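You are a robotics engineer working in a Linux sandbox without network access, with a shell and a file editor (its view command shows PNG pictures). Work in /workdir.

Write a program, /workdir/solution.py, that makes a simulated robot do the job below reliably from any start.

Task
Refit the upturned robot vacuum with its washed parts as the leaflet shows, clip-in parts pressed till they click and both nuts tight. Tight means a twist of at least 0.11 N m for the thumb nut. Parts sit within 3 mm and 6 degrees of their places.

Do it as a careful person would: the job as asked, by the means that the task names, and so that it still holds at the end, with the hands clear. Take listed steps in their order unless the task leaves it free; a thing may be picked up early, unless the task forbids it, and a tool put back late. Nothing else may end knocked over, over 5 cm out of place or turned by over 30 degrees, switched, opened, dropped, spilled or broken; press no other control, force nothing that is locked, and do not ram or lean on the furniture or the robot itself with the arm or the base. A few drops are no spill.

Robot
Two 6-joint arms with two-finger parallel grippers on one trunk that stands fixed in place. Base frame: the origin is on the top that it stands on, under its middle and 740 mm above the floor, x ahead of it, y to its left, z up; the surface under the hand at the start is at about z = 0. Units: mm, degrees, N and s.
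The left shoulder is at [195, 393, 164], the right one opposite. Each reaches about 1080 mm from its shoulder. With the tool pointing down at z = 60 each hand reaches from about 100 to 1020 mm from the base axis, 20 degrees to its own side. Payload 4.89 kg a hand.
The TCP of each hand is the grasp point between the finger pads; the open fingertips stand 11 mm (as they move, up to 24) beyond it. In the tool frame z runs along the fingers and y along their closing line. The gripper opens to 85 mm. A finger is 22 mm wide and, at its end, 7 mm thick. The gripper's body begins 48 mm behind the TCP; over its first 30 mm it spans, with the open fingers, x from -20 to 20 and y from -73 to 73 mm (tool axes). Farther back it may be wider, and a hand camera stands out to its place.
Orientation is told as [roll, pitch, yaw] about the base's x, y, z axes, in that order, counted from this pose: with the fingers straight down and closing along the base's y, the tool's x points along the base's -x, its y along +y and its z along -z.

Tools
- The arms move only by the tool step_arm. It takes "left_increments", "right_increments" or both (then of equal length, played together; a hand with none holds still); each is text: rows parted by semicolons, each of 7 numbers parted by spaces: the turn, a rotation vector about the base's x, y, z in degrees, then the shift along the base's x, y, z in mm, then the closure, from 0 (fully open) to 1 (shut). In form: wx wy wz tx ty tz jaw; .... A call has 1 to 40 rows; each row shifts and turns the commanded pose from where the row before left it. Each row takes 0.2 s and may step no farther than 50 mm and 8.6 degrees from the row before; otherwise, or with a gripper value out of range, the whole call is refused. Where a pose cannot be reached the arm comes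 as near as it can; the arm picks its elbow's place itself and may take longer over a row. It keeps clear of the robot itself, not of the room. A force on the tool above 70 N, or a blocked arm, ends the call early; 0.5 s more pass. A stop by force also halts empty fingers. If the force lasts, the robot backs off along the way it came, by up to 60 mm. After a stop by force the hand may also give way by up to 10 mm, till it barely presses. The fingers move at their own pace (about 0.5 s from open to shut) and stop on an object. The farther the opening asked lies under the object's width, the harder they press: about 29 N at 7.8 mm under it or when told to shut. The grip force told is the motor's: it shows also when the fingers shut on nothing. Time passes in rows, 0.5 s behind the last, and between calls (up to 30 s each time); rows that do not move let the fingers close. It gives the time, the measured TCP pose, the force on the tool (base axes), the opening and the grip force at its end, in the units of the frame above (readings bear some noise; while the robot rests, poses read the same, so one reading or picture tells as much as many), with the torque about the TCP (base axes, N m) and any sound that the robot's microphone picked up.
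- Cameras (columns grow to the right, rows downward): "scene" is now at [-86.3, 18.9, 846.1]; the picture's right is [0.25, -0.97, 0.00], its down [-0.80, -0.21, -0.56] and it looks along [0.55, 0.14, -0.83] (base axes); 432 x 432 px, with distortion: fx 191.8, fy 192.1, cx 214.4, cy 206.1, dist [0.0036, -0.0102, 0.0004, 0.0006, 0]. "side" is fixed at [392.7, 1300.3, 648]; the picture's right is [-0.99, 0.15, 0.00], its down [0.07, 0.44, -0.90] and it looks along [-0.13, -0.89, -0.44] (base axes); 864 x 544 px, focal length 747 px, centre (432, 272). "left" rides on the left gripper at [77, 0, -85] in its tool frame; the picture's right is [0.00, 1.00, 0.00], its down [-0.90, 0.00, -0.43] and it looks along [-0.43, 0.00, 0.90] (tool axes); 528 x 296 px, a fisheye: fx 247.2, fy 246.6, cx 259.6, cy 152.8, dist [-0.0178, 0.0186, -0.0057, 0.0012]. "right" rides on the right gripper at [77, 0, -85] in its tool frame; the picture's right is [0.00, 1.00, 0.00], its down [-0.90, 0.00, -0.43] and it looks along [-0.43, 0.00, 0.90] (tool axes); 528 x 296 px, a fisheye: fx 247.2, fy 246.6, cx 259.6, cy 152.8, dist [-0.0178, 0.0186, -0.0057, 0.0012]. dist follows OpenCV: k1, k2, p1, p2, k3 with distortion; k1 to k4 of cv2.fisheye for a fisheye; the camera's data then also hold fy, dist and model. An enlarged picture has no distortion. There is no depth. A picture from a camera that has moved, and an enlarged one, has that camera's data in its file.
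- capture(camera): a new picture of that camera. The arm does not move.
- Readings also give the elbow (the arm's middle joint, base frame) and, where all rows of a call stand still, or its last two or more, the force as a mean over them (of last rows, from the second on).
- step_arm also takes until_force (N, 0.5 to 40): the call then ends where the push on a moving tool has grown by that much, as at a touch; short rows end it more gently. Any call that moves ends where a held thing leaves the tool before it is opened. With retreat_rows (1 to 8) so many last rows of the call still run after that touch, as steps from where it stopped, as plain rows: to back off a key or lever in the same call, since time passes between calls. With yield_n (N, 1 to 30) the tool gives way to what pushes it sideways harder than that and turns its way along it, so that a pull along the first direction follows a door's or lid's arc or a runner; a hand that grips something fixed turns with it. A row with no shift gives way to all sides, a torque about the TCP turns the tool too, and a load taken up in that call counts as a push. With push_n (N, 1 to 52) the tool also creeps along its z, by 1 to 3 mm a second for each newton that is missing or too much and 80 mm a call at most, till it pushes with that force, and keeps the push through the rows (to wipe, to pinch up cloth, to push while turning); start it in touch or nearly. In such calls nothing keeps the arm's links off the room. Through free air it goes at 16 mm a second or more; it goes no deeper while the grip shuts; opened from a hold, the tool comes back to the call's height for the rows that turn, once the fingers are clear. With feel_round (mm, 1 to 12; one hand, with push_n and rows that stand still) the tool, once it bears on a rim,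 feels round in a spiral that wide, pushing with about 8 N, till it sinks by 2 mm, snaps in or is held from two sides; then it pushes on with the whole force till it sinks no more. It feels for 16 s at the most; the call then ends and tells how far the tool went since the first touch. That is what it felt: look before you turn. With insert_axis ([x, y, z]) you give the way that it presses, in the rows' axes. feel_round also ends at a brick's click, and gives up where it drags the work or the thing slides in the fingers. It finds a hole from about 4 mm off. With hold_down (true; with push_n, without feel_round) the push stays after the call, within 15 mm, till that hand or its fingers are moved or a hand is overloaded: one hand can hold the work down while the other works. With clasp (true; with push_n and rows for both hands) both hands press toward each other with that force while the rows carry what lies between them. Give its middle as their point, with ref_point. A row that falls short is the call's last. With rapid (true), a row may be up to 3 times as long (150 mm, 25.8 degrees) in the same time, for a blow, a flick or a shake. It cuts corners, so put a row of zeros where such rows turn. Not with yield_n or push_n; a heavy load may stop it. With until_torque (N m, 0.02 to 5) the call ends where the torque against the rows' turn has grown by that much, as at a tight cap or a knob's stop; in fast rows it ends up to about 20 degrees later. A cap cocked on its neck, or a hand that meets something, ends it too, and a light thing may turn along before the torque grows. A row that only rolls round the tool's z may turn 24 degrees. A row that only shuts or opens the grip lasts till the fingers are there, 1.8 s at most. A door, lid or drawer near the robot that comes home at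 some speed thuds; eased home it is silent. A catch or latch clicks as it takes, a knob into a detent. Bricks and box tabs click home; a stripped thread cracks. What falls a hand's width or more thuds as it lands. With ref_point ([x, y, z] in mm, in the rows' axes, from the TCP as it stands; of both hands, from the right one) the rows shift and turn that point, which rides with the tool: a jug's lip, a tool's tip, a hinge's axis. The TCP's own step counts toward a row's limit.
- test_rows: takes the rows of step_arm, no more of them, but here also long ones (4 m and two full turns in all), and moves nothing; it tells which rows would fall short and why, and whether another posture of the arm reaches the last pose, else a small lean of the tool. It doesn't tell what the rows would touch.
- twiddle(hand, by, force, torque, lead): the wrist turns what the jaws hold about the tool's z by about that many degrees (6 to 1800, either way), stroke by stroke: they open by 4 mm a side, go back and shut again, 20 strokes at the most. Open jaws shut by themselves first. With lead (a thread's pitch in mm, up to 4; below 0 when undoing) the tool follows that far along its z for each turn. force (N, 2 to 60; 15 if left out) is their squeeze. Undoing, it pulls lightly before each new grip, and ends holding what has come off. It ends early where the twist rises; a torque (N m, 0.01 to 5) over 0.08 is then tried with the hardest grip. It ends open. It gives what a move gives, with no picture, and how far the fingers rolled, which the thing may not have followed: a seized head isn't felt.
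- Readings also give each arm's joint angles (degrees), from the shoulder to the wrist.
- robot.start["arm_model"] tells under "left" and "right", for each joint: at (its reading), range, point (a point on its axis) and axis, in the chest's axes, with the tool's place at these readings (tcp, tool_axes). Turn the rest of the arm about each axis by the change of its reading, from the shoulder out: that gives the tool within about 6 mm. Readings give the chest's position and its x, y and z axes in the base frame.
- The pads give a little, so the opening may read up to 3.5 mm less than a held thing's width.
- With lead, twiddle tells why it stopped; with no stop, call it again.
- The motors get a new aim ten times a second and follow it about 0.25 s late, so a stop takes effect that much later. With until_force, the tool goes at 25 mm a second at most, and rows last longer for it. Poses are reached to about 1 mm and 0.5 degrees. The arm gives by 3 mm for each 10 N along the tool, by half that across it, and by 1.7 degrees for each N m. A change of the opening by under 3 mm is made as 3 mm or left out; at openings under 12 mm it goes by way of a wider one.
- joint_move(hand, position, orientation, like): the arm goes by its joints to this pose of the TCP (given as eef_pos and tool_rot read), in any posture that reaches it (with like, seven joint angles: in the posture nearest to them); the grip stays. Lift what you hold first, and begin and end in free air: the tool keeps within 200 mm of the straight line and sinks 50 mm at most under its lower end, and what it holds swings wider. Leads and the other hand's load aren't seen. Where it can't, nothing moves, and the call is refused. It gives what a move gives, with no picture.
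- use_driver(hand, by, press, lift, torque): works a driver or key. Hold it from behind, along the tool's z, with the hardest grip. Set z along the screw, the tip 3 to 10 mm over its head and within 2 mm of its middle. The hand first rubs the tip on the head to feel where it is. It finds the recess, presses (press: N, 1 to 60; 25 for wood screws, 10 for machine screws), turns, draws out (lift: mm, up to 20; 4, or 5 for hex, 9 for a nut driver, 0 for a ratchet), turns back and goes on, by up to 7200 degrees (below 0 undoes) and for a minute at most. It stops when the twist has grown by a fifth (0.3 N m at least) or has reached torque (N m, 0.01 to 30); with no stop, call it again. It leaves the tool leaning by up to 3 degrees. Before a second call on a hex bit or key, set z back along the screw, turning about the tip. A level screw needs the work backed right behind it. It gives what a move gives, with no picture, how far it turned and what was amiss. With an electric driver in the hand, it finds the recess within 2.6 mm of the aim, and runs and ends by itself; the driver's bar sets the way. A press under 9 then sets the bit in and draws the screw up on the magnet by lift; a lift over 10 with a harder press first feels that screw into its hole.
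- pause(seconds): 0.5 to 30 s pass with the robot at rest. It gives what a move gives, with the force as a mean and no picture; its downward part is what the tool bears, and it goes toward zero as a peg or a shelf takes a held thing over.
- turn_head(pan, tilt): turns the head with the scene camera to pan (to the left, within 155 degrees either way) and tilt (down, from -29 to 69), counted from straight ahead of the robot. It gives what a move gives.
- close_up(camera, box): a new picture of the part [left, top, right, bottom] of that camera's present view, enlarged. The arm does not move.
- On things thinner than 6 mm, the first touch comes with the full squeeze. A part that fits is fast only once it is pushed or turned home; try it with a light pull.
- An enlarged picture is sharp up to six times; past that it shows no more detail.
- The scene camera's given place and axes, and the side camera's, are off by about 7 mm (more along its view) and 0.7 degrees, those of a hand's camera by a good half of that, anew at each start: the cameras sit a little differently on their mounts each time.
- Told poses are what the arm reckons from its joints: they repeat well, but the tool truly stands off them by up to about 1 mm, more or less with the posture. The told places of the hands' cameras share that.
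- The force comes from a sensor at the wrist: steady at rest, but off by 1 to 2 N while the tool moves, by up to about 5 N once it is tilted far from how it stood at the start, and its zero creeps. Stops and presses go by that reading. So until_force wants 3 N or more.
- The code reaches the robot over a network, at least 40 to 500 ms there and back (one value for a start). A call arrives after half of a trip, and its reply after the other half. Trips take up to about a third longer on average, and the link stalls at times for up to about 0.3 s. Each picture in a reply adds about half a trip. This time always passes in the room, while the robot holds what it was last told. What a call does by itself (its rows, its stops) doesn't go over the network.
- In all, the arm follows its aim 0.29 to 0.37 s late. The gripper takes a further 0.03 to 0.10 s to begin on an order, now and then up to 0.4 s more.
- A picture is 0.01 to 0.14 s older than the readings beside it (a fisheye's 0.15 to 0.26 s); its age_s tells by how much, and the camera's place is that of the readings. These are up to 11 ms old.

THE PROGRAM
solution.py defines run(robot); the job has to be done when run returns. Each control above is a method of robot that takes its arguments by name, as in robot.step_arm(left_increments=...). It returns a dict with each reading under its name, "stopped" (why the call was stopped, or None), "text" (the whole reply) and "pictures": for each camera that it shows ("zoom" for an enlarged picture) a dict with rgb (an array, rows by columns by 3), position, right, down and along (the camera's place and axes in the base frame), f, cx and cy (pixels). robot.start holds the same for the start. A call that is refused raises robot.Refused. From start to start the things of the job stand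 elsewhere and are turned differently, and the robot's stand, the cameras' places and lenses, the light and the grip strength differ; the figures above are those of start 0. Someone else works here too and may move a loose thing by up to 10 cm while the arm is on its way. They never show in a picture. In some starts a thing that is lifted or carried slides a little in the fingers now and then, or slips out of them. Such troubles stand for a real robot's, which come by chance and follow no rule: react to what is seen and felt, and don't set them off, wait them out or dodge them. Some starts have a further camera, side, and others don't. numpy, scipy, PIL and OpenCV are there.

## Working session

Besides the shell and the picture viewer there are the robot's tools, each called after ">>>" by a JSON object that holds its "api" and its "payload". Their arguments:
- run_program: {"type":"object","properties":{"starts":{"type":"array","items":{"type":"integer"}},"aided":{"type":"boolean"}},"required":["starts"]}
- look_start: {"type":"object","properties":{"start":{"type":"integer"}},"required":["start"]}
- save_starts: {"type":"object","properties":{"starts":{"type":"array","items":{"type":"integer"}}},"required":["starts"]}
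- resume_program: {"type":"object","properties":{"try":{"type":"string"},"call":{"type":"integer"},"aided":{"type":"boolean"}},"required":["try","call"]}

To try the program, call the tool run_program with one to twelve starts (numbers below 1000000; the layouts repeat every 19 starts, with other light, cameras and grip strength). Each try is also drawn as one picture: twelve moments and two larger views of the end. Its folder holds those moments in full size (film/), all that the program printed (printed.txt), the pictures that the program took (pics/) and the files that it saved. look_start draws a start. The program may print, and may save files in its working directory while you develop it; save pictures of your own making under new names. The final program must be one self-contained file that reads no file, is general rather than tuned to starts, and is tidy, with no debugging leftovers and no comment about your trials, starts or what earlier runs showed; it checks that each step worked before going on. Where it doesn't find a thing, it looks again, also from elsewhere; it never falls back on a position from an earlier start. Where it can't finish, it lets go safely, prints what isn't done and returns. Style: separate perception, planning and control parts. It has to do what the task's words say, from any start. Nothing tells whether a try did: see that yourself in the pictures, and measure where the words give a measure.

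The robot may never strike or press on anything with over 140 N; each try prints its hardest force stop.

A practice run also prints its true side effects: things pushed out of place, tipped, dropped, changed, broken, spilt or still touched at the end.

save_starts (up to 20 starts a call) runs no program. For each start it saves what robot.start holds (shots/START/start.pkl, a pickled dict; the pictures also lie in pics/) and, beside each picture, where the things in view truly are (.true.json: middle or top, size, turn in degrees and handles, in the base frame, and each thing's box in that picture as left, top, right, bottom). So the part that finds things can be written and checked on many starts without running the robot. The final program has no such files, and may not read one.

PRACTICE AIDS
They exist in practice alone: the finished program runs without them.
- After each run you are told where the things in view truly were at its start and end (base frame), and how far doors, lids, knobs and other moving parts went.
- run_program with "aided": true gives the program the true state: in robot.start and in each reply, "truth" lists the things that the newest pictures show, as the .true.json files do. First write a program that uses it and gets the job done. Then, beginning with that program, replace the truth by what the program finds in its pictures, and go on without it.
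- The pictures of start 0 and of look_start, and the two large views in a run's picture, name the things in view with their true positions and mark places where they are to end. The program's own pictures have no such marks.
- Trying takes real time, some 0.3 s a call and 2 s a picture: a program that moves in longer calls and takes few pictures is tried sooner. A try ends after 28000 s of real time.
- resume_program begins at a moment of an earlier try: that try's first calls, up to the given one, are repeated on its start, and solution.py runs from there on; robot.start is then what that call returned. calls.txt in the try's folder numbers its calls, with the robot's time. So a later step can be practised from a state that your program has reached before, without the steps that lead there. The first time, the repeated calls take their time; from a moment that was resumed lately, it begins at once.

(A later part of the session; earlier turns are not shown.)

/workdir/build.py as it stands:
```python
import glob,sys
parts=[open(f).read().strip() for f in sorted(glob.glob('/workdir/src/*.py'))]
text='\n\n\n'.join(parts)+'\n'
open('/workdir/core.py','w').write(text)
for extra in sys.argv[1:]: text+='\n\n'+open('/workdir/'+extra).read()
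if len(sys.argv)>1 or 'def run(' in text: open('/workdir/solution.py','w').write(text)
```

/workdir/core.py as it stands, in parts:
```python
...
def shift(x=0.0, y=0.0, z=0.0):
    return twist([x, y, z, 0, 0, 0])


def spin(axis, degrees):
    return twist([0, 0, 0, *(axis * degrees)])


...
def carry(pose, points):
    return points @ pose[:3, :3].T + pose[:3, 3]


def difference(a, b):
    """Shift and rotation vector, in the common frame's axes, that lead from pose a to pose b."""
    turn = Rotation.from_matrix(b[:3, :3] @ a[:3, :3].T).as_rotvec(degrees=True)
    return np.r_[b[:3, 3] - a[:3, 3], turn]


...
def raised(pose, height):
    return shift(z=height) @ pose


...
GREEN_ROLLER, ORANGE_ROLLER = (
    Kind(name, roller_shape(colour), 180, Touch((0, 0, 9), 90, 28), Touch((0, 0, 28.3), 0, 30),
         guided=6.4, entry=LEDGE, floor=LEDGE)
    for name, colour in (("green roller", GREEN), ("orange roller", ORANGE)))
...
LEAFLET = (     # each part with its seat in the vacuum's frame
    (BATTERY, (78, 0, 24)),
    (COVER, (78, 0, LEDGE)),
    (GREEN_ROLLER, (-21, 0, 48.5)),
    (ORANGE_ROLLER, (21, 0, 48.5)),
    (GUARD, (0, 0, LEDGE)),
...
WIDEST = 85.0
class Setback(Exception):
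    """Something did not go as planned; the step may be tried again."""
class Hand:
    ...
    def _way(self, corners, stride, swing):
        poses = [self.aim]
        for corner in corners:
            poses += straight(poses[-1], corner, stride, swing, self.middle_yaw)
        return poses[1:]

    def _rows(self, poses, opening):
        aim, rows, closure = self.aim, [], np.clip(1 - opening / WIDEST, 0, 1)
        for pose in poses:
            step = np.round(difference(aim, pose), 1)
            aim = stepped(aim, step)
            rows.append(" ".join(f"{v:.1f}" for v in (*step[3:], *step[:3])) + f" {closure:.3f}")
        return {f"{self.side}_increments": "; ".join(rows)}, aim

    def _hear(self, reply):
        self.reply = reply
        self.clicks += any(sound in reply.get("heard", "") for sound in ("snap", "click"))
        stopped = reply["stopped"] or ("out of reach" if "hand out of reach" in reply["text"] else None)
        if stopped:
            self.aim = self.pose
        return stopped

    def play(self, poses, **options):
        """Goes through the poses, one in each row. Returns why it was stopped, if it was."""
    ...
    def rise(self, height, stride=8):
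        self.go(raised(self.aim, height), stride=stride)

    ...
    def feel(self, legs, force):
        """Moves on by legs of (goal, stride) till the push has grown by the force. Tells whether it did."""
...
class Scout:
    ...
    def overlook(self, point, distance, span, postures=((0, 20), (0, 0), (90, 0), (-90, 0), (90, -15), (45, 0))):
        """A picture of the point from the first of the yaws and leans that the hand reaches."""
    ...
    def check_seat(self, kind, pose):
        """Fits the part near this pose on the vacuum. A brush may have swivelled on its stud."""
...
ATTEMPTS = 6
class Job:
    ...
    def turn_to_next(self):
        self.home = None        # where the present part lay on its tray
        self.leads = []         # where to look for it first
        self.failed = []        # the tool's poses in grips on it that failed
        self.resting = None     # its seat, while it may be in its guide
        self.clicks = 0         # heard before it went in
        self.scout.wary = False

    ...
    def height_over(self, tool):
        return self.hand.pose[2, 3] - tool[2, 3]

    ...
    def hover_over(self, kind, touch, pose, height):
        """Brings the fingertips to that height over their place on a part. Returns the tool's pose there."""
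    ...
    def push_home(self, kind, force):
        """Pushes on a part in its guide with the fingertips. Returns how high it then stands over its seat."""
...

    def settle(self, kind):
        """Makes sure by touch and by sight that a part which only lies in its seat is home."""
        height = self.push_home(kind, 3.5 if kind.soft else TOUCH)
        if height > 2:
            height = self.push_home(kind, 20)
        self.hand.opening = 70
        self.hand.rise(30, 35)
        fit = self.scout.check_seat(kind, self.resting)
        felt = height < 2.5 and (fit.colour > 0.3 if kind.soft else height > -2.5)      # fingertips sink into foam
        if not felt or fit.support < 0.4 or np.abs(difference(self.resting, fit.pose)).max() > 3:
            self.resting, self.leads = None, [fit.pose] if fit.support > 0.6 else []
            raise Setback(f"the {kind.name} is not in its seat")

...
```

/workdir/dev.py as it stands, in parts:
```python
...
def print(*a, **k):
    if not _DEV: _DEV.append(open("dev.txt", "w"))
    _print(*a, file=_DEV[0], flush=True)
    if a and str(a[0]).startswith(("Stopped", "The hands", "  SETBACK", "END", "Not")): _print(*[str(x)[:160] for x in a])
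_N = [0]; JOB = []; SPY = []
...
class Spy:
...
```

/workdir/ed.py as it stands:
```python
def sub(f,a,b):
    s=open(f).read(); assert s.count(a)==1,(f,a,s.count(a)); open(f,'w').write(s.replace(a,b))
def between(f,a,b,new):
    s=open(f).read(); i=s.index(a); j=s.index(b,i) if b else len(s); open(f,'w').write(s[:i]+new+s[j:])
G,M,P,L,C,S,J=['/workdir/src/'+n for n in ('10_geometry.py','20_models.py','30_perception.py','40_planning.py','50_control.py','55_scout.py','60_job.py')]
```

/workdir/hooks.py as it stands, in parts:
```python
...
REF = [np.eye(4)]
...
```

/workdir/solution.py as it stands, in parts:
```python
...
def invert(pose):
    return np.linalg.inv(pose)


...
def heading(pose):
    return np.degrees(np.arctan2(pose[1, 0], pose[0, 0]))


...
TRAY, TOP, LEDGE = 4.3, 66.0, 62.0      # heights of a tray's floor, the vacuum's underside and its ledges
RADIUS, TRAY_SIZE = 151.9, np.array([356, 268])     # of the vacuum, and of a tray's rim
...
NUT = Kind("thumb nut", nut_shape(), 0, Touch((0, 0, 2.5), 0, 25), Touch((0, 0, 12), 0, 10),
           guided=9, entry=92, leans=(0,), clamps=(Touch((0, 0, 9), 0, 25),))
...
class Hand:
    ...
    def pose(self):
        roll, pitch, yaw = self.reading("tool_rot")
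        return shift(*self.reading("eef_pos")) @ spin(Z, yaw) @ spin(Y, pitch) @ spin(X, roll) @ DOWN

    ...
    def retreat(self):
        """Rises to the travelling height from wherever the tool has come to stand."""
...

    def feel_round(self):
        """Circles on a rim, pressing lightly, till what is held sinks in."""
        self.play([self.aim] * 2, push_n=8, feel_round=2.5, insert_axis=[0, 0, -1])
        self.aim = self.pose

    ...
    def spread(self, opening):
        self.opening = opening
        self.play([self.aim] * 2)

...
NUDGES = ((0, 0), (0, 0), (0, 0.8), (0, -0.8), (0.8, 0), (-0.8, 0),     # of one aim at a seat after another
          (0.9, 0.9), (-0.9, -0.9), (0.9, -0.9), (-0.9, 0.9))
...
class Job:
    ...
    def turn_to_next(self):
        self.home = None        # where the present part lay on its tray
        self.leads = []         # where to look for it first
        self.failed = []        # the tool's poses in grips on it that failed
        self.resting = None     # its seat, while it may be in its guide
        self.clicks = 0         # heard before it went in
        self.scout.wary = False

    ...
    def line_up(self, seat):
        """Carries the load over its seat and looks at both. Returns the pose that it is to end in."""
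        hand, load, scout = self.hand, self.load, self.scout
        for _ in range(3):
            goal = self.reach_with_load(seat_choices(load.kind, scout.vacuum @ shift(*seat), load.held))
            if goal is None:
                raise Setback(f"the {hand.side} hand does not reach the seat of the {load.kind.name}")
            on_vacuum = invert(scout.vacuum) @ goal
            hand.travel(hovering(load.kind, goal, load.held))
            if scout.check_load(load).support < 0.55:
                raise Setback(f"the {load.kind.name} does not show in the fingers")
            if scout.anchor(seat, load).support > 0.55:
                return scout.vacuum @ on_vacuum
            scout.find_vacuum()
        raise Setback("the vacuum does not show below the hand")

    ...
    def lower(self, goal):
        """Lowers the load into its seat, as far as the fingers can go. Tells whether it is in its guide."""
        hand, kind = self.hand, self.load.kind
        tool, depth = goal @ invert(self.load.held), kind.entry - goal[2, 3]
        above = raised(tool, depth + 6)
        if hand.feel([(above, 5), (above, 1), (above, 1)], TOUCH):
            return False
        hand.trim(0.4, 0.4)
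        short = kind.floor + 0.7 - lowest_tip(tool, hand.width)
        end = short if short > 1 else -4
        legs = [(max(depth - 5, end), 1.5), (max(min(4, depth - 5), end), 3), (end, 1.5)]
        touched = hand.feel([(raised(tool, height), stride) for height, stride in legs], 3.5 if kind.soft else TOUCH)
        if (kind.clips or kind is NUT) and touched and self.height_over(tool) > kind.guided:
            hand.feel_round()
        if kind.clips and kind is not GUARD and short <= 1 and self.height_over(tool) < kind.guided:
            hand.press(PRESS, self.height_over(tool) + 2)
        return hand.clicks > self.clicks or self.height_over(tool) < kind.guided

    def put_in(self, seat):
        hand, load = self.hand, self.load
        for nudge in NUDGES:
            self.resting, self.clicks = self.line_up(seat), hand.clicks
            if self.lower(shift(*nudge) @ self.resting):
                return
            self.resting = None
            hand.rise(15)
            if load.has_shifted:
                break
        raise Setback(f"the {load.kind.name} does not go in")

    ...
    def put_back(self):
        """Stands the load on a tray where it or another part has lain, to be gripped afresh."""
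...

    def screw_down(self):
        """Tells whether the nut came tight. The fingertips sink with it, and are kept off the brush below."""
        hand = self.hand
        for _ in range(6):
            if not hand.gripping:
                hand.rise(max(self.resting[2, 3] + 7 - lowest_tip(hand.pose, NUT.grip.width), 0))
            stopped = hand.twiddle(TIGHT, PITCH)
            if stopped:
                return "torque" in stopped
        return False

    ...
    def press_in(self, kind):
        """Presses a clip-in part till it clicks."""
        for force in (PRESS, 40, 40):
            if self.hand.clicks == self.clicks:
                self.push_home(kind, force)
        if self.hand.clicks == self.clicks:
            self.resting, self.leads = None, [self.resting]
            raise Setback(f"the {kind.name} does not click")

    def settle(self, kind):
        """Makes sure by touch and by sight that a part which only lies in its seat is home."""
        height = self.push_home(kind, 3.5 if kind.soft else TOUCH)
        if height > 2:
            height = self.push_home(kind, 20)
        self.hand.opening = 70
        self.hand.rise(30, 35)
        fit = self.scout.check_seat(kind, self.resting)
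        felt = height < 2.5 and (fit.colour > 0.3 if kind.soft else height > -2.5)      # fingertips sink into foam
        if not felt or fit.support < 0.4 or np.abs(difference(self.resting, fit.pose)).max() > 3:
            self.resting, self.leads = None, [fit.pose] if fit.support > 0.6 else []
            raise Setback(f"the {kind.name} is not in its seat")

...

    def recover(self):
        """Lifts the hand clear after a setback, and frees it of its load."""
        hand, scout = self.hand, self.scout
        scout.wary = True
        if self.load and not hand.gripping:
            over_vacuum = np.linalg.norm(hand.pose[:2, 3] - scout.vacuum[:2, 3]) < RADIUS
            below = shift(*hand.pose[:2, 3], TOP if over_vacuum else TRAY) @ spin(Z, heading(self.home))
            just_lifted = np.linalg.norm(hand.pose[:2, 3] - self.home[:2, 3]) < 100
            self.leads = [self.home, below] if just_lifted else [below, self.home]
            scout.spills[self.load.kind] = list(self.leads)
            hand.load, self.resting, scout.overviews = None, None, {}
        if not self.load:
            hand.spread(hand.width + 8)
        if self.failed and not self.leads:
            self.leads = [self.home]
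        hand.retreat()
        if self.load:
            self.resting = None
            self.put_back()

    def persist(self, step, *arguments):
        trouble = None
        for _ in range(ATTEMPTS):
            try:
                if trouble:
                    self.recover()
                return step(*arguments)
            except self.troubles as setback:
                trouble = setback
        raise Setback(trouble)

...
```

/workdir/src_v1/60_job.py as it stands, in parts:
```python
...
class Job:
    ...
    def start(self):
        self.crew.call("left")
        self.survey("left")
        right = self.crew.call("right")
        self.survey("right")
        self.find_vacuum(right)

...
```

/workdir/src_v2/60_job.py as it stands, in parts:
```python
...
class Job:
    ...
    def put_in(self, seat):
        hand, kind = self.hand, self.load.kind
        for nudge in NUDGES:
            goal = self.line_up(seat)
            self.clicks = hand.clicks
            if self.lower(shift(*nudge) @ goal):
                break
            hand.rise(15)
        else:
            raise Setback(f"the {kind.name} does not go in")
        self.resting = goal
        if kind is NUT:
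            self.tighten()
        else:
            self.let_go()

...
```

```bash
cd /workdir && mkdir -p fake && cat > fake/dev.txt <<'E'
mount [-1.56 -1.2 2.74 0.13 -0.36 0.15] vacuum [360.1 100.43 0 -0.09]
mount [-0.58 3.05 2.38 0.33 -0.18 0.34] vacuum [360.1 100.43 0 -0.09]
E
cat > body.py <<'E'
hand = job.hand; kind = ORANGE_ROLLER
job.resting = job.scout.vacuum @ shift(21, 0, 48.5) @ spin(Z, 180)
tool = job.hover_over(kind, kind.push, job.resting, 25); REF[0] = tool
hand.feel([(raised(tool, 8), 4), (raised(tool, -6), 1.5)], 6)
_print("height", job.height_over(tool))
hand.play([hand.aim] * 2, push_n=8, feel_round=8, insert_axis=[0, 0, -1])
hand.aim = hand.pose
_print(hand.reply["text"].split("\n")[-3:], hand.reply["time"], difference(tool, hand.pose), hand.reply["stopped"])
hand.rise(30)
_print("height", job.push_home(kind, 6))
hand.opening = 70
hand.rise(30, 35)
fit = job.scout.check_seat(kind, job.resting)
_print(fit.support, difference(job.resting, fit.pose))
E
python3 mkresume.py 119 fake left 3 body.py && python3 build.py dev.py hooks.py resume.py
```

```text
(no output)
```

>>> {"api": "resume_program", "payload": {"try": "047_start119", "call": 148}}

```text
start 119: the program ran to its end; ended at 312 s after 13 calls; force stops 0; side effects: none; picture: runs/050_start119/film.png
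truly, at the start (base frame, mm): robot vacuum middle [360.0, 100.0, 46.0], turned -90.0 degrees; battery pack middle [263.0, 495.0, 28.0], turned -91.0 degrees; orange roller middle [379.0, 457.0, 18.0], turned -91.0 degrees; green roller middle [324.0, 458.0, 18.0], turned -91.0 degrees; side brush middle [474.0, 329.0, 11.0], turned -91.0 degrees; side brush middle [389.0, 332.0, 11.0], turned -91.0 degrees; dust cup middle [494.0, -153.0, 31.0], turned -88.0 degrees; foam filter middle [413.0, -131.0, 29.0], turned -88.0 degrees; pleated filter middle [416.0, -216.0, 29.0], turned -88.0 degrees; mop pad middle [237.0, -177.0, 10.0], turned -88.0 degrees; mop pad middle [241.0, -267.0, 10.0], turned -88.0 degrees; battery cover middle [205.0, 491.0, 12.0], turned -91.0 degrees; drive module middle [228.0, 401.0, 30.0], turned -91.0 degrees; drive module middle [226.0, 335.0, 30.0], turned -91.0 degrees; castor middle [326.0, -219.0, 24.0], turned -88.0 degrees; roller guard middle [462.0, 455.0, 11.0], turned -91.0 degrees
truly, at the end (base frame, mm): robot vacuum middle [360.0, 100.0, 46.0], turned -90.0 degrees; orange roller middle [381.0, 99.0, 63.0], turned 90.0 degrees; green roller middle [338.0, 100.0, 63.0], turned -90.0 degrees; side brush middle [474.0, 329.0, 11.0], turned -91.0 degrees; side brush middle [389.0, 332.0, 11.0], turned -91.0 degrees; dust cup middle [494.0, -153.0, 31.0], turned -88.0 degrees; foam filter middle [413.0, -131.0, 29.0], turned -88.0 degrees; pleated filter middle [416.0, -216.0, 29.0], turned -88.0 degrees; mop pad middle [237.0, -177.0, 10.0], turned -88.0 degrees; mop pad middle [241.0, -267.0, 10.0], turned -88.0 degrees; battery cover middle [438.0, 100.0, 70.0], turned -90.0 degrees; drive module middle [228.0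, 401.0, 30.0], turned -91.0 degrees; drive module middle [227.0, 335.0, 30.0], turned -91.0 degrees; castor middle [326.0, -219.0, 24.0], turned -88.0 degrees; roller guard middle [463.0, 455.0, 11.0], turned -91.0 degrees; thumb nut middle [307.0, 356.0, 10.0], turned -91.0 degrees
height 5.166666666666671
['chest position: [-0.0, -0.1, 163.9]', 'chest axes: [[1.0, 0.0, 0.0001], [0.0, 1.0, 0.0], [-0.0001, 0.0, 1.0]]', 'head pan, tilt: [9.4, 61.4]'] 298.7 [-3.   -0.6   0.47  0.5  -0.2  -0.11] None
height 0.1666666666666714
1.0 [-0.6  -0.9   0.32  0.01 -0.01 -0.01]
```

```bash
cd /workdir && cat > e8.py <<'E'
from ed import *
sub(C, '''    def feel_round(self):
        """Circles on a rim, pressing lightly, till what is held sinks in."""
        self.play([self.aim] * 2, push_n=8, feel_round=2.5, insert_axis=[0, 0, -1])
''', '''    def feel_round(self, width):
        """Circles on a rim, pressing lightly, till what is held or touched sinks in."""
        self.play([self.aim] * 2, push_n=8, feel_round=width, insert_axis=[0, 0, -1])
''')
sub(J, "            hand.feel_round()\n", "            hand.feel_round(2.5)\n")
sub(J, "# its seat, while it may be in its guide", "# its seat, while it is on its way there or in its guide")
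sub(J, '''        """Carries the load over its seat and looks at both. Returns the pose that it is to end in."""''',
       '''        """Carries the load over its seat and looks at both, to find the pose that it is to end in."""''')
sub(J, '''            on_vacuum = invert(scout.vacuum) @ goal
''', '''            self.resting, on_vacuum = goal, invert(scout.vacuum) @ goal
''')
sub(J, '''                return scout.vacuum @ on_vacuum
''', '''                self.resting = scout.vacuum @ on_vacuum
                return
''')
sub(J, '''        for nudge in NUDGES:
            self.resting, self.clicks = self.line_up(seat), hand.clicks
            if self.lower(shift(*nudge) @ self.resting):
                return
            self.resting = None
''', '''        self.clicks = hand.clicks
        for nudge in NUDGES:
            self.line_up(seat)
            if self.lower(shift(*nudge) @ self.resting):
                return
''')
sub(J, '''    def screw_down(self):''', '''    def coax(self, kind, seat):
        """Circles on a part that rides on its seat's rim till it sinks in. Returns how high it then stands."""
        hand, rim = self.hand, kind.entry - seat[2, 3]
        tool = self.hover_over(kind, kind.push, seat, 85)
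        hand.feel([(raised(tool, rim + 15), 4), (raised(tool, -6), 2)], 3.5)
        if (kind.guided if kind.clips or kind is NUT else 2) < self.height_over(tool) < rim + 4:
            hand.feel_round(10)
        height = self.height_over(tool)
        hand.rise(30)
        return height

    def screw_down(self):''')
sub(J, '''            self.resting, self.leads = None, [self.resting]
''', '''            self.resting, self.leads = None, [self.resting] + self.leads
''')
sub(J, '''            height = self.push_home(kind, 20)
''', '''            height = self.push_home(kind, 20)
        if height > 2:
            height = self.coax(kind, self.resting)
''')
sub(J, '''            self.resting, self.leads = None, [fit.pose] if fit.support > 0.6 else []
''', '''            self.leads.insert(0, fit.pose if fit.support > 0.6 else raised(self.resting, max(height, 0)))
            self.resting = None
''')
old = open(J).read()
a = old.index("    def recover(self):"); b = old.index("    def persist(")
new = '''    def note_slip(self):
        """Notes where the lost load may lie, and feels for it in its seat if it fell there."""
        hand, scout, load, seat = self.hand, self.scout, self.load, self.resting
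        over_vacuum = np.linalg.norm(hand.pose[:2, 3] - scout.vacuum[:2, 3]) < RADIUS
        over_seat = seat is not None and np.linalg.norm((hand.pose @ load.held - seat)[:2, 3]) < 35
        below = shift(*hand.pose[:2, 3], TOP if over_vacuum else TRAY) @ spin(Z, heading(self.home))
        just_lifted = np.linalg.norm(hand.pose[:2, 3] - self.home[:2, 3]) < 100
        self.leads = [self.home, below] if just_lifted else [below, self.home]
        scout.spills[load.kind] = list(self.leads)
        hand.load, self.resting, scout.overviews = None, None, {}
        if over_seat:
            hand.spread(hand.width + 8)
            hand.retreat()
            height = self.coax(load.kind, seat)
            if -4 < height < load.kind.guided:
                self.resting = seat
            elif 0 < height < load.kind.entry + 4 - seat[2, 3]:
                self.leads.insert(0, raised(seat, height))

    def recover(self):
        """Lifts the hand clear after a setback, and frees it of its load."""
        hand = self.hand
        self.scout.wary = True
        if self.load and not hand.gripping:
            self.note_slip()
        if not self.load:
            hand.spread(hand.width + 8)
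        if self.failed and not self.leads:
            self.leads = [self.home]
        hand.retreat()
        if self.load:
            self.resting = None
            self.put_back()

'''
open(J, "w").write(old[:a] + new + old[b:])
E
python3 e8.py && python3 build.py && awk 'length>120' solution.py; diff solution_v9.py solution.py | head -150
sed -i 's/hook(Hand, "feel_round", lambda s, r: print("    FEEL_ROUND", \*state(s), s.reply\["text"\].split("\\n")\[-2:\]))/hook(Hand, "feel_round", lambda s, r, w: print("    FEEL_ROUND", w, *state(s), [l for l in s.reply["text"].split("\\n") if not l.startswith(("left", "right", "chest", "head", "time"))]))\nhook(Job, "coax", lambda s, r, *a: print("  COAXED to %.1f" % r))/' hooks.py; grep -n "FEEL_ROUND\|COAX" hooks.py
```

```text
1134,1136c1134,1136
<     def feel_round(self):
<         """Circles on a rim, pressing lightly, till what is held sinks in."""
<         self.play([self.aim] * 2, push_n=8, feel_round=2.5, insert_axis=[0, 0, -1])
---
>     def feel_round(self, width):
>         """Circles on a rim, pressing lightly, till what is held or touched sinks in."""
>         self.play([self.aim] * 2, push_n=8, feel_round=width, insert_axis=[0, 0, -1])
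1450c1450
<         self.resting = None     # its seat, while it may be in its guide
---
>         self.resting = None     # its seat, while it is on its way there or in its guide
1577c1577
<         """Carries the load over its seat and looks at both. Returns the pose that it is to end in."""
---
>         """Carries the load over its seat and looks at both, to find the pose that it is to end in."""
1583c1583
<             on_vacuum = invert(scout.vacuum) @ goal
---
>             self.resting, on_vacuum = goal, invert(scout.vacuum) @ goal
1588c1588,1589
<                 return scout.vacuum @ on_vacuum
---
>                 self.resting = scout.vacuum @ on_vacuum
>                 return
1608c1609
<             hand.feel_round()
---
>             hand.feel_round(2.5)
1614a1616
>         self.clicks = hand.clicks
1616c1618
<             self.resting, self.clicks = self.line_up(seat), hand.clicks
---
>             self.line_up(seat)
1619d1620
<             self.resting = None
1670a1672,1682
>     def coax(self, kind, seat):
>         """Circles on a part that rides on its seat's rim till it sinks in. Returns how high it then stands."""
>         hand, rim = self.hand, kind.entry - seat[2, 3]
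>         tool = self.hover_over(kind, kind.push, seat, 85)
>         hand.feel([(raised(tool, rim + 15), 4), (raised(tool, -6), 2)], 3.5)
>         if (kind.guided if kind.clips or kind is NUT else 2) < self.height_over(tool) < rim + 4:
>             hand.feel_round(10)
>         height = self.height_over(tool)
>         hand.rise(30)
>         return height
> 
1707c1719
<             self.resting, self.leads = None, [self.resting]
---
>             self.resting, self.leads = None, [self.resting] + self.leads
1714a1727,1728
>         if height > 2:
>             height = self.coax(kind, self.resting)
1720c1734,1735
<             self.resting, self.leads = None, [fit.pose] if fit.support > 0.6 else []
---
>             self.leads.insert(0, fit.pose if fit.support > 0.6 else raised(self.resting, max(height, 0)))
>             self.resting = None
1731a1747,1765
>     def note_slip(self):
>         """Notes where the lost load may lie, and feels for it in its seat if it fell there."""
>         hand, scout, load, seat = self.hand, self.scout, self.load, self.resting
>         over_vacuum = np.linalg.norm(hand.pose[:2, 3] - scout.vacuum[:2, 3]) < RADIUS
>         over_seat = seat is not None and np.linalg.norm((hand.pose @ load.held - seat)[:2, 3]) < 35
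>         below = shift(*hand.pose[:2, 3], TOP if over_vacuum else TRAY) @ spin(Z, heading(self.home))
>         just_lifted = np.linalg.norm(hand.pose[:2, 3] - self.home[:2, 3]) < 100
>         self.leads = [self.home, below] if just_lifted else [below, self.home]
>         scout.spills[load.kind] = list(self.leads)
>         hand.load, self.resting, scout.overviews = None, None, {}
>         if over_seat:
>             hand.spread(hand.width + 8)
>             hand.retreat()
>             height = self.coax(load.kind, seat)
>             if -4 < height < load.kind.guided:
>                 self.resting = seat
>             elif 0 < height < load.kind.entry + 4 - seat[2, 3]:
>                 self.leads.insert(0, raised(seat, height))
> 
1734,1735c1768,1769
<         hand, scout = self.hand, self.scout
<         scout.wary = True
---
>         hand = self.hand
>         self.scout.wary = True
1737,1742c1771
<             over_vacuum = np.linalg.norm(hand.pose[:2, 3] - scout.vacuum[:2, 3]) < RADIUS
<             below = shift(*hand.pose[:2, 3], TOP if over_vacuum else TRAY) @ spin(Z, heading(self.home))
<             just_lifted = np.linalg.norm(hand.pose[:2, 3] - self.home[:2, 3]) < 100
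<             self.leads = [self.home, below] if just_lifted else [below, self.home]
<             scout.spills[self.load.kind] = list(self.leads)
<             hand.load, self.resting, scout.overviews = None, None, {}
---
>             self.note_slip()
26:hook(Hand, "feel_round", lambda s, r, w: print("    FEEL_ROUND", w, *state(s), [l for l in s.reply["text"].split("\n") if not l.startswith(("left", "right", "chest", "head", "time"))]))
27:hook(Job, "coax", lambda s, r, *a: print("  COAXED to %.1f" % r))
```

```bash
cd /workdir && cat > e9.py <<'E'
from ed import *
sub(J, '''        self.hand.opening = 70
        self.hand.rise(30, 35)
        fit = self.scout.check_seat(kind, self.resting)
''', '''        fit = self.inspect(kind, self.resting)
''')
sub(J, '''    def settle(self, kind):''', '''    def inspect(self, kind, pose):
        """Takes the fingers out of the way and looks at the part in its seat."""
        self.hand.opening = 70
        self.hand.rise(30, 35)
        return self.scout.check_seat(kind, pose)

    def settle(self, kind):''')
sub(J, '''            height = self.coax(load.kind, seat)
            if -4 < height < load.kind.guided:
                self.resting = seat
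            elif 0 < height < load.kind.entry + 4 - seat[2, 3]:
                self.leads.insert(0, raised(seat, height))
''', '''            height = self.coax(load.kind, seat)
            felt = raised(seat, max(height, 0))
            if height < load.kind.guided and self.inspect(load.kind, felt).support > 0.5:
                self.resting = seat
            elif height > -4 and felt[2, 3] < load.kind.entry + 4:
                self.leads.insert(0, felt)
''')
E
python3 e9.py && cat > run_drop5.py <<'E'
_rng = [None]; _dropped = []
_lower = Job.lower
def _dropping(s, goal):
    hand, load = s.hand, s.load
    key_ = (load.kind, len(s.scout.fitted) + _skipped[0])
    if key_ not in _dropped and load.kind in DROP:
        _dropped.append(key_)
        tool, depth = goal @ invert(load.held), load.kind.entry - goal[2, 3]
        way = hand._way([raised(tool, depth + 6)], 5, 3)
        k = int(_rng[0].integers(1, len(way) + 1))
        print("  INJECT", load.kind.name, "row", k, "of", len(way), "#%d" % SPY[0].count)
        rows, aim = hand._rows((way + way[-1:] * 2)[:k + 2], hand.opening)
        key = list(rows)[0]; r = rows[key].split("; ")
        wide = np.clip(1 - (hand.width + 5) / WIDEST, 0, 1)
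        r = r[:k - 1] + [x[:-5] + "%.3f" % wide for x in r[k - 1:]]
        hand.aim = aim; hand._hear(hand.robot.step_arm(**{key: "; ".join(r)}))
        hand.opening = hand.width
        raise Setback(f"the {load.kind.name} slipped out of the fingers")
    return _lower(s, goal)
Job.lower = _dropping
_skipped = [0]
_rough = Scout.rough_place
def _no_long_search(s, kind):
    if _dropped and _dropped[-1] == (kind, len(s.fitted) + _skipped[0]): raise GiveUp
    return _rough(s, kind)
class GiveUp(Exception): pass
Scout.rough_place = _no_long_search
DROP = [k for k, _ in LEAFLET]
def run(robot):
    spy = Spy(robot); job = Job(spy); _rng[0] = np.random.default_rng(int(abs(robot.start["right_eef_pos"][0]) * 10))
    job.persist(job.begin)
    global ATTEMPTS; ATTEMPTS = 4
    for kind, seat in LEAFLET:
        try: job.persist(job.fit, kind, seat)
        except (Setback, GiveUp) as e:
            print("Not fitted", kind.name, repr(e))
            try:
                if job.load: job.persist(job.recover)
                job.hand.retreat(); job.hand.opening = WIDEST
                view = job.scout.overlook(carry(job.scout.vacuum, TOP * Z), 260, 190)
                cv2.imwrite("miss%02d.jpg" % (len(job.scout.fitted) + _skipped[0]), view.image[..., ::-1].astype(np.uint8))
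            except Setback: pass
            _skipped[0] += 1
            job.turn_to_next()
    job.persist(job.withdraw)
E
sed -i 's/("Stopped", "The hands", "  SETBACK", "END", "Not")/("Stopped", "The hands", "END", "Not")/' dev.py
python3 build.py dev.py hooks.py run_drop5.py && python3 -c "import solution"
```

```text
(no output)
```

>>> {"api": "run_program", "payload": {"starts": [2,5,9]}}

```text
start 2: the program crashed; ended at 593 s after 287 calls; force stops 0; side effects: none; picture: runs/051_start2/film.png
truly, at the start (base frame, mm): robot vacuum middle [360.0, 150.0, 46.0], turned -90.0 degrees; battery pack middle [273.0, 540.0, 28.0], turned -87.0 degrees; orange roller middle [391.0, 510.0, 18.0], turned -87.0 degrees; green roller middle [336.0, 508.0, 18.0], turned -87.0 degrees; side brush middle [494.0, 390.0, 11.0], turned -87.0 degrees; side brush middle [409.0, 386.0, 11.0], turned -87.0 degrees; dust cup middle [500.0, -130.0, 31.0], turned -93.0 degrees; foam filter middle [421.0, -102.0, 29.0], turned -93.0 degrees; pleated filter middle [418.0, -187.0, 29.0], turned -93.0 degrees; mop pad middle [243.0, -134.0, 10.0], turned -93.0 degrees; mop pad middle [239.0, -224.0, 10.0], turned -93.0 degrees; battery cover middle [215.0, 533.0, 12.0], turned -87.0 degrees; drive module middle [244.0, 444.0, 30.0], turned -87.0 degrees; drive module middle [247.0, 378.0, 30.0], turned -87.0 degrees; castor middle [328.0, -183.0, 24.0], turned -93.0 degrees; roller guard middle [474.0, 514.0, 11.0], turned -87.0 degrees
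truly, at the end (base frame, mm): robot vacuum middle [360.0, 150.0, 46.0], turned -90.0 degrees; battery pack middle [438.0, 151.0, 59.0], turned 67.0 degrees; orange roller middle [391.0, 510.0, 18.0], turned -87.0 degrees; green roller middle [336.0, 508.0, 18.0], turned -87.0 degrees; side brush middle [494.0, 390.0, 11.0], turned -87.0 degrees; side brush middle [409.0, 386.0, 11.0], turned -87.0 degrees; dust cup middle [500.0, -130.0, 31.0], turned -93.0 degrees; foam filter middle [421.0, -102.0, 29.0], turned -93.0 degrees; pleated filter middle [418.0, -187.0, 29.0], turned -93.0 degrees; mop pad middle [243.0, -134.0, 10.0], turned -93.0 degrees; mop pad middle [239.0, -224.0, 10.0], turned -93.0 degrees; battery cover middle [437.0, 156.0, 88.0], turned -91.0 degrees; drive module middle [244.0, 444.0, 30.0], turned -87.0 degrees; drive module middle [247.0, 378.0, 30.0], turned -87.0 degrees; castor middle [328.0, -183.0, 24.0], turned -93.0 degrees; roller guard middle [474.0, 514.0, 11.0], turned -87.0 degrees
Not fitted battery pack GiveUp()
Not fitted battery cover Setback(Setback('the battery cover does not go in'))
Traceback (most recent call last):
  File "solution.py", line 1988, in run
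    try: job.persist(job.fit, kind, seat)
         ~~~~~~~~~~~^^^^^^^^^^^^^^^^^^^^^
  File "solution.py", line 1791, in persist
    self.recover()
    ~~~~~~~~~~~~^^
  File "solution.py", line 1880, in g
    try: r = f(self, *a, **k)
             ~^^^^^^^^^^^^^^^
  File "solution.py", line 1776, in recover
    self.note_slip()
    ~~~~~~~~~~~~~~^^
  File "solution.py", line 1756, in note_slip
    below = shift(*hand.pose[:2, 3], TOP if over_vacuum else TRAY) @ spin(Z, heading(self.home))
                                                                             ~~~~~~~^^^^^^^^^^^
  File "solution.py", line 69, in heading
    return np.degrees(np.arctan2(pose[1, 0], pose[0, 0]))
                                 ~~~~^^^^^^
TypeError: 'NoneType' object is not subscriptable

start 5: the program crashed; ended at 540 s after 383 calls; force stops 0; side effects: none; picture: runs/051_start5/film.png
truly, at the start (base frame, mm): robot vacuum middle [360.0, 100.0, 46.0], turned -90.0 degrees; battery pack middle [263.0, 495.0, 28.0], turned -91.0 degrees; orange roller middle [379.0, 457.0, 18.0], turned -91.0 degrees; green roller middle [324.0, 458.0, 18.0], turned -91.0 degrees; side brush middle [474.0, 329.0, 11.0], turned -91.0 degrees; side brush middle [389.0, 332.0, 11.0], turned -91.0 degrees; dust cup middle [494.0, -153.0, 31.0], turned -88.0 degrees; foam filter middle [413.0, -131.0, 29.0], turned -88.0 degrees; pleated filter middle [416.0, -216.0, 29.0], turned -88.0 degrees; mop pad middle [237.0, -177.0, 10.0], turned -88.0 degrees; mop pad middle [241.0, -267.0, 10.0], turned -88.0 degrees; battery cover middle [205.0, 491.0, 12.0], turned -91.0 degrees; drive module middle [228.0, 401.0, 30.0], turned -91.0 degrees; drive module middle [226.0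, 335.0, 30.0], turned -91.0 degrees; castor middle [326.0, -219.0, 24.0], turned -88.0 degrees; roller guard middle [462.0, 455.0, 11.0], turned -91.0 degrees
truly, at the end (base frame, mm): robot vacuum middle [360.0, 100.0, 46.0], turned -90.0 degrees; battery pack middle [438.0, 102.0, 59.0], turned 100.0 degrees; orange roller middle [380.0, 457.0, 18.0], turned -91.0 degrees; green roller middle [325.0, 458.0, 18.0], turned -91.0 degrees; side brush middle [474.0, 329.0, 11.0], turned -91.0 degrees; side brush middle [389.0, 332.0, 11.0], turned -91.0 degrees; dust cup middle [494.0, -153.0, 31.0], turned -88.0 degrees; foam filter middle [413.0, -131.0, 29.0], turned -88.0 degrees; pleated filter middle [416.0, -216.0, 29.0], turned -88.0 degrees; mop pad middle [237.0, -177.0, 10.0], turned -88.0 degrees; mop pad middle [241.0, -267.0, 10.0], turned -88.0 degrees; battery cover middle [436.0, 101.0, 88.0], turned 90.0 degrees; drive module middle [228.0, 401.0, 30.0], turned -91.0 degrees; drive module middle [226.0, 335.0, 30.0], turned -91.0 degrees; castor middle [326.0, -219.0, 24.0], turned -88.0 degrees; roller guard middle [462.0, 455.0, 11.0], turned -91.0 degrees
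Not fitted battery pack GiveUp()
Not fitted battery cover Setback(Setback('the battery cover does not go in'))
Traceback (most recent call last):
  File "solution.py", line 1988, in run
    try: job.persist(job.fit, kind, seat)
         ~~~~~~~~~~~^^^^^^^^^^^^^^^^^^^^^
  File "solution.py", line 1791, in persist
    self.recover()
    ~~~~~~~~~~~~^^
  File "solution.py", line 1880, in g
    try: r = f(self, *a, **k)
             ~^^^^^^^^^^^^^^^
  File "solution.py", line 1776, in recover
    self.note_slip()
    ~~~~~~~~~~~~~~^^
  File "solution.py", line 1756, in note_slip
    below = shift(*hand.pose[:2, 3], TOP if over_vacuum else TRAY) @ spin(Z, heading(self.home))
                                                                             ~~~~~~~^^^^^^^^^^^
  File "solution.py", line 69, in heading
    return np.degrees(np.arctan2(pose[1, 0], pose[0, 0]))
                                 ~~~~^^^^^^
TypeError: 'NoneType' object is not subscriptable

start 9: the program ran to its end; ended at 4103 s after 2036 calls; force stops 0; side effects: none; picture: runs/051_start9/film.png
truly, at the start (base frame, mm): robot vacuum middle [360.0, 0.0, 46.0], turned -90.0 degrees; battery pack middle [265.0, 411.0, 28.0], turned -92.0 degrees; orange roller middle [381.0, 372.0, 18.0], turned -92.0 degrees; green roller middle [326.0, 373.0, 18.0], turned -92.0 degrees; side brush middle [474.0, 243.0, 11.0], turned -92.0 degrees; side brush middle [389.0, 246.0, 11.0], turned -92.0 degrees; dust cup middle [484.0, -287.0, 31.0], turned -95.0 degrees; foam filter middle [407.0, -255.0, 29.0], turned -95.0 degrees; pleated filter middle [400.0, -340.0, 29.0], turned -95.0 degrees; mop pad middle [227.0, -281.0, 10.0], turned -95.0 degrees; mop pad middle [220.0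, -371.0, 10.0], turned -95.0 degrees; battery cover middle [207.0, 408.0, 12.0], turned -92.0 degrees; drive module middle [229.0, 317.0, 30.0], turned -92.0 degrees; drive module middle [227.0, 251.0, 30.0], turned -92.0 degrees; castor middle [310.0, -333.0, 24.0], turned -95.0 degrees; roller guard middle [464.0, 369.0, 11.0], turned -92.0 degrees
truly, at the end (base frame, mm): robot vacuum middle [360.0, -1.0, 46.0], turned -90.0 degrees; battery pack middle [438.0, 0.0, 64.0], turned 90.0 degrees; orange roller middle [381.0, 7.0, 69.0], turned -92.0 degrees; green roller middle [339.0, -1.0, 63.0], turned 90.0 degrees; side brush middle [494.0, -152.0, 7.0], turned -50.0 degrees; side brush middle [456.0, -90.0, 73.0], turned -91.0 degrees; dust cup middle [265.0, 0.0, 51.0], turned 90.0 degrees; foam filter middle [266.0, 25.0, 53.0], turned 90.0 degrees; pleated filter middle [264.0, -25.0, 53.0], turned -90.0 degrees; mop pad middle [219.0, -371.0, 10.0], turned -126.0 degrees; mop pad middle [284.0, 106.0, 87.0], turned 106.0 degrees; battery cover middle [227.0, 411.0, 12.0], turned -91.0 degrees; drive module middle [359.0, -113.0, 66.0], turned -90.0 degrees; drive module middle [361.0, 111.0, 67.0], turned -90.0 degrees; castor middle [487.0, -2.0, 70.0], turned 11.0 degrees; roller guard middle [371.0, -4.0, 85.0], turned -93.0 degrees
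Not fitted battery pack GiveUp()
Not fitted battery cover Setback(Setback('the battery cover does not go in'))
Not fitted orange roller GiveUp()
Not fitted roller guard GiveUp()
Not fitted side brush Setback(Setback('the side brush could not be gripped'))
Not fitted thumb nut GiveUp()
Not fitted mop pad Setback(Setback('the mop pad does not go in'))
Not fitted mop pad GiveUp()
END fitted 12 t=4099
```

```bash
cd /workdir; grep -E "INJECT|COAXED|FEEL_ROUND 10|^Not|SETBACK in (secure|take|put_in)|seated|pushed" runs/051_start9/dev.txt | cut -c1-150 | head -150; for s in 2 5; do echo == $s; grep -E "^==|INJECT|COAXED|FEEL_ROUND 10|^Not|SETBACK|PUT BACK" runs/051_start$s/dev.txt | cut -c1-170 | head -24; done
```

```text
  INJECT battery pack row 9 of 9 #40
  SETBACK in put_in #41: the battery pack slipped out of the fingers
    FEEL_ROUND 10 #48 [ 170.2 -403.1   38.4   -0.3    0.6 -178. ] [0.2, 1.3, 0.9] 13.9 ['the right tool went since the first touch: [-2.6, 7.7, -8.1]'
  COAXED to 19.7
  [8] seated battery pack [436.8   0.2  44.1   0.3] tilt 0.1 s0.54 n60 c0.17
  pushed to 27.2
  pushed to 26.3
    FEEL_ROUND 10 #66 [ 172.5 -404.3   39.3   -0.5    0.5 -178.1] [0.1, 1.4, 1.2] 13.9 ['the right tool went since the first touch: [-0.3, 6.2, -6.4]'
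  COAXED to 20.6
  [9] seated battery pack [437.6  -0.7  24.4   3.3] tilt 0.1 s0.42 n38 c0.17
  SETBACK in secure #70: the battery pack is not in its seat
Not fitted battery pack GiveUp()
  INJECT battery cover row 7 of 9 #124
  SETBACK in put_in #125: the battery cover slipped out of the fingers
  COAXED to 20.6
  SETBACK in put_in #202: the battery cover does not go in
  SETBACK in put_in #282: the battery cover does not go in
  SETBACK in put_in #361: the battery cover does not go in
Not fitted battery cover Setback(Setback('the battery cover does not go in'))
  INJECT green roller row 7 of 10 #392
  SETBACK in put_in #393: the green roller slipped out of the fingers
    FEEL_ROUND 10 #400 [  10.8 -379.9   67.3    1.3    1.5  -89. ] [2.0, 4.1, 5.7] 30.5 ['the right tool went since the first touch: [-1.8, -7.3, -3.9
  COAXED to 3.5
  [103] seated green roller [338.5  -0.2  52.3  -2.1] tilt 0.1 s0.66 n52 c0.84
  pushed to 4.6
  pushed to 4.3
    FEEL_ROUND 10 #421 [  18.1 -374.4   68.2    0.5    0.1  -88.3] [0.7, 0.3, 7.0] 30.5 ['the right tool went since the first touch: [5.3, -1.7, 0.0]'
  COAXED to 4.4
  [104] seated green roller [338.3   0.4  48.8   0.1] tilt 0.0 s0.49 n38 c0.87
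  SETBACK in secure #425: the green roller is not in its seat
  SETBACK in put_in #452: the green roller does not go in
  pushed to -0.2
  [119] seated green roller [338.2  -0.8  48.8 180. ] tilt 0.0 s1.00 n75 c0.87
  INJECT orange roller row 4 of 10 #502
  SETBACK in put_in #503: the orange roller slipped out of the fingers
    FEEL_ROUND 10 #510 [  -1.3 -376.3   70.8    0.6    0.4  -89.6] [3.1, 2.0, 7.2] 30.0 ['the right tool went since the first touch: [-0.9, -5.0, -0.4
  COAXED to 6.9
Not fitted orange roller GiveUp()
  INJECT roller guard row 5 of 9 #583
  SETBACK in put_in #584: the roller guard slipped out of the fingers
  COAXED to -5.5
  [141] seated roller guard [361.7   0.9  62.1 180. ] tilt 0.1 s0.53 n92 c0.12
  pushed to -5.6
  pushed to -5.9
  pushed to -5.7
  SETBACK in secure #607: the roller guard does not click
Not fitted roller guard GiveUp()
  INJECT drive module row 7 of 10 #651
  SETBACK in put_in #652: the drive module slipped out of the fingers
  COAXED to 17.9
  [153] seated drive module [ 358.  -112.5   57.5 -179.9] tilt 0.2 s0.70 n82 c0.62
  pushed to 18.0
  pushed to 17.8
  pushed to 17.9
  SETBACK in secure #679: the drive module does not click
  SETBACK in take #707: the drive module could not be gripped
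  INJECT drive module row 1 of 9 #752
  SETBACK in put_in #753: the drive module slipped out of the fingers
  COAXED to 16.7
  [172] seated drive module [ 358.9  110.9   56.3 -179.1] tilt 0.0 s0.66 n76 c0.62
  pushed to 16.2
  pushed to 16.8
  pushed to 16.2
  SETBACK in secure #780: the drive module does not click
  pushed to 17.6
  pushed to 17.6
  pushed to 17.9
  SETBACK in secure #823: the drive module does not click
  INJECT dust cup row 2 of 9 #869
  SETBACK in put_in #870: the dust cup slipped out of the fingers
    FEEL_ROUND 10 #877 [-215.9  286.7   56.5    0.1    0.4    4.5] [1.5, 0.2, 1.5] 0.0 ['the right tool went since the first touch: [1.9, -0.8, -5.9]'
  COAXED to 21.1
  [193] seated dust cup [266.2  -0.7  45.5   1. ] tilt 0.1 s0.35 n58 c0.49
  pushed to -0.1
  [203] seated dust cup [266.9  -0.2  24.1 179.8] tilt 0.0 s0.96 n141 c0.58
  INJECT pleated filter row 1 of 8 #943
  SETBACK in put_in #944: the pleated filter slipped out of the fingers
    FEEL_ROUND 10 #951 [-129.9  308.9   73.6   -1.    -1.1  -85.5] [0.4, -0.7, 3.2] 7.2 ['the right tool went since the first touch: [3.2, -4.7, -4.5]
  COAXED to 29.9
  pushed to 0.8
  [221] seated pleated filter [266.3 -26.1  27.7   0. ] tilt 0.1 s1.00 n48 c0.84
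  INJECT foam filter row 1 of 8 #1019
  SETBACK in put_in #1020: the foam filter slipped out of the fingers
    FEEL_ROUND 10 #1027 [-139.   283.8   69.     0.8    0.4  -85.7] [1.1, 0.3, 0.9] 8.9 ['the right tool went since the first touch: [0.0, 0.7, -7.3]'
  COAXED to 25.1
  pushed to -5.1
  [239] seated foam filter [267.3  25.8  27.5  -0.2] tilt 0.1 s1.00 n48 c0.73
  INJECT dust lid row 4 of 9 #1093
  SETBACK in put_in #1094: the dust lid slipped out of the fingers
  COAXED to 11.7
  INJECT castor row 8 of 9 #1159
  SETBACK in put_in #1160: the castor slipped out of the fingers
  COAXED to 4.4
  [264] seated castor [487.7  -0.7  54.2 179.9] tilt 0.0 s0.16 n9 c0.36
  pushed to -0.8
  INJECT side brush row 5 of 8 #1214
  SETBACK in put_in #1215: the side brush slipped out of the fingers
  COAXED to -6.1
  [277] seated side brush [450.2 -89.3  66.2  10.1] tilt 0.0 s0.19 n13 c0.17
  pushed to -0.2
  [284] seated side brush [449.7 -89.   66.2   0.3] tilt 0.0 s0.92 n62 c0.71
  SETBACK in take #1301: the side brush could not be gripped
  SETBACK in take #1329: the side brush could not be gripped
  SETBACK in take #1358: the side brush could not be gripped
  SETBACK in take #1395: the side brush could not be gripped
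Not fitted side brush Setback(Setback('the side brush could not be gripped'))
  INJECT thumb nut row 7 of 8 #1411
  SETBACK in put_in #1412: the thumb nut slipped out of the fingers
  COAXED to -6.4
  [320] seated thumb nut [448.5 -89.2  80.7 179.9] tilt 0.0 s0.55 n30 c0.09
  pushed to -5.1
  pushed to -0.8
  INJECT thumb nut row 8 of 8 #1477
  SETBACK in put_in #1478: the thumb nut slipped out of the fingers
  COAXED to -6.0
  [334] seated thumb nut [448.8  87.2  80.9 179.5] tilt 0.0 s0.08 n5 c0.21
  SETBACK in take #1524: the thumb nut could not be gripped
Not fitted thumb nut GiveUp()
  INJECT mop disc row 5 of 9 #1560
  SETBACK in put_in #1561: the mop disc slipped out of the fingers
    FEEL_ROUND 10 #1568 [-40.5 155.8  53.7  -0.2  -0.5  -0.6] [0.7, 0.3, -0.5] 24.5 ['the right tool went since the first touch: [-4.2, -0.6, -6.4]', 
  COAXED to 10.0
  [351] seated mop disc [279.1 -97.9  59.2 179.5] tilt 0.0 s0.08 n7 c0.65
  INJECT mop disc row 6 of 9 #1617
  SETBACK in put_in #1618: the mop disc slipped out of the fingers
    FEEL_ROUND 10 #1626 [-26.9 510.8  54.1   0.6  -0.7  -0.3] [0.4, -0.6, -0.6] 24.5 ['the left tool went since the first touch: [-4.2, 1.2, -6.5]', '
  COAXED to 10.5
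  INJECT mop pad row 6 of 8 #1679
  SETBACK in put_in #1680: the mop pad slipped out of the fingers
    FEEL_ROUND 10 #1687 [ 59.9 276.   88.   -0.2  -0.   29.2] [0.9, -1.3, 1.2] 27.6 ['the left tool went since the first touch: [-0.8, 3.3, -0.3]', 's
  COAXED to 5.3
  SETBACK in put_in #1796: the mop pad does not go in
  SETBACK in put_in #1878: the mop pad does not go in
  SETBACK in put_in #1960: the mop pad does not go in
Not fitted mop pad Setback(Setback('the mop pad does not go in'))
  INJECT mop pad row 7 of 8 #2000
  SETBACK in put_in #2001: the mop pad slipped out of the fingers
    FEEL_ROUND 10 #2008 [ -1.  176.4  11.2   0.6  -0.2  -0.4] [0.5, 1.4, 6.5] 28.3 ['the right tool went since the first touch: [3.3, -2.1, 0.6]']
  COAXED to 5.5
Not fitted mop pad GiveUp()
== 2
== battery pack (78, 0, 24) #29 t=66
  INJECT battery pack row 1 of 9 #46
  SETBACK in put_in #47: the battery pack slipped out of the fingers
    FEEL_ROUND 10 #54 [ 167.8 -373.    49.6    1.1  -45.7  171.8] [-1.2, -2.7, 8.5] 14.1 ['the right tool went since the first touch: [3.8, 5.7, 0.0]']
  COAXED to 33.5
== battery pack (78, 0, 24) #58 t=140
Not fitted battery pack GiveUp()
== battery cover (78, 0, 62.0) #83 t=261
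  SETBACK in line_up #107: the battery cover slipped out of the fingers
== battery cover (78, 0, 62.0) #110 t=310
  INJECT battery cover row 8 of 9 #129
  SETBACK in put_in #130: the battery cover slipped out of the fingers
  COAXED to 17.5
== battery cover (78, 0, 62.0) #139 t=362
  SETBACK in put_in #208: the battery cover does not go in
  PUT BACK
== battery cover (78, 0, 62.0) #214 t=481
  SETBACK in put_in #276: the battery cover does not go in
Not fitted battery cover Setback(Setback('the battery cover does not go in'))
  PUT BACK
== green roller (-21, 0, 48.5) #284 t=587
  SETBACK in line_up #286: the battery cover slipped out of the fingers
== 5
== battery pack (78, 0, 24) #26 t=49
  INJECT battery pack row 1 of 9 #41
  SETBACK in put_in #42: the battery pack slipped out of the fingers
    FEEL_ROUND 10 #49 [ 173.5 -384.5   50.8  -15.    -0.     0.3] [2.4, 2.9, 7.7] 14.0 ['the right tool went since the first touch: [-1.1, 4.6, 0.3]']
  COAXED to 34.8
== battery pack (78, 0, 24) #53 t=110
Not fitted battery pack GiveUp()
== battery cover (78, 0, 62.0) #78 t=208
  SETBACK in take #153: no hand reaches the battery cover
== battery cover (78, 0, 62.0) #156 t=259
  INJECT battery cover row 8 of 10 #201
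  SETBACK in put_in #202: the battery cover slipped out of the fingers
  COAXED to 18.4
== battery cover (78, 0, 62.0) #211 t=339
  SETBACK in put_in #303: the battery cover does not go in
  PUT BACK
== battery cover (78, 0, 62.0) #309 t=466
  SETBACK in put_in #372: the battery cover does not go in
Not fitted battery cover Setback(Setback('the battery cover does not go in'))
  PUT BACK
== green roller (-21, 0, 48.5) #380 t=537
  SETBACK in line_up #382: the battery cover slipped out of the fingers
```

```bash
cd /workdir && cat runs/039_start*/dev.txt runs/051_start9/dev.txt | grep -A1 -E "HEARD.*(snap|click)" | grep -v '^--' | grep -v HEARD | awk '{print $1,$2}' | sort | uniq -c | sort -rn | head -8; python3 build.py && python3 -c "import solution" && awk 'length>120' solution.py; cp solution.py solution_v10.py; cp -r src src_v10; grep -nE "open\(|pickle|imwrite|truth|print\(" solution.py; sed -n '/def note_slip/,/def persist/p' solution.py
```

```text
    101 feel 38
      1 lower ->
1832:        print(f"Stopped because {trouble}. Not fitted: {undone}.")
1838:        print(f"The hands are not clear: {trouble}.")
    def note_slip(self):
        """Notes where the lost load may lie, and feels for it in its seat if it fell there."""
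        hand, scout, load, seat = self.hand, self.scout, self.load, self.resting
        over_vacuum = np.linalg.norm(hand.pose[:2, 3] - scout.vacuum[:2, 3]) < RADIUS
        over_seat = seat is not None and np.linalg.norm((hand.pose @ load.held - seat)[:2, 3]) < 35
        below = shift(*hand.pose[:2, 3], TOP if over_vacuum else TRAY) @ spin(Z, heading(self.home))
        just_lifted = np.linalg.norm(hand.pose[:2, 3] - self.home[:2, 3]) < 100
        self.leads = [self.home, below] if just_lifted else [below, self.home]
        scout.spills[load.kind] = list(self.leads)
        hand.load, self.resting, scout.overviews = None, None, {}
        if over_seat:
            hand.spread(hand.width + 8)
            hand.retreat()
            height = self.coax(load.kind, seat)
            felt = raised(seat, max(height, 0))
            if height < load.kind.guided and self.inspect(load.kind, felt).support > 0.5:
                self.resting = seat
            elif height > -4 and felt[2, 3] < load.kind.entry + 4:
                self.leads.insert(0, felt)

    def recover(self):
        """Lifts the hand clear after a setback, and frees it of its load."""
        hand = self.hand
        self.scout.wary = True
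        if self.load and not hand.gripping:
            self.note_slip()
        if not self.load:
            hand.spread(hand.width + 8)
        if self.failed and not self.leads:
            self.leads = [self.home]
        hand.retreat()
        if self.load:
            self.resting = None
            self.put_back()

    def persist(self, step, *arguments):
```

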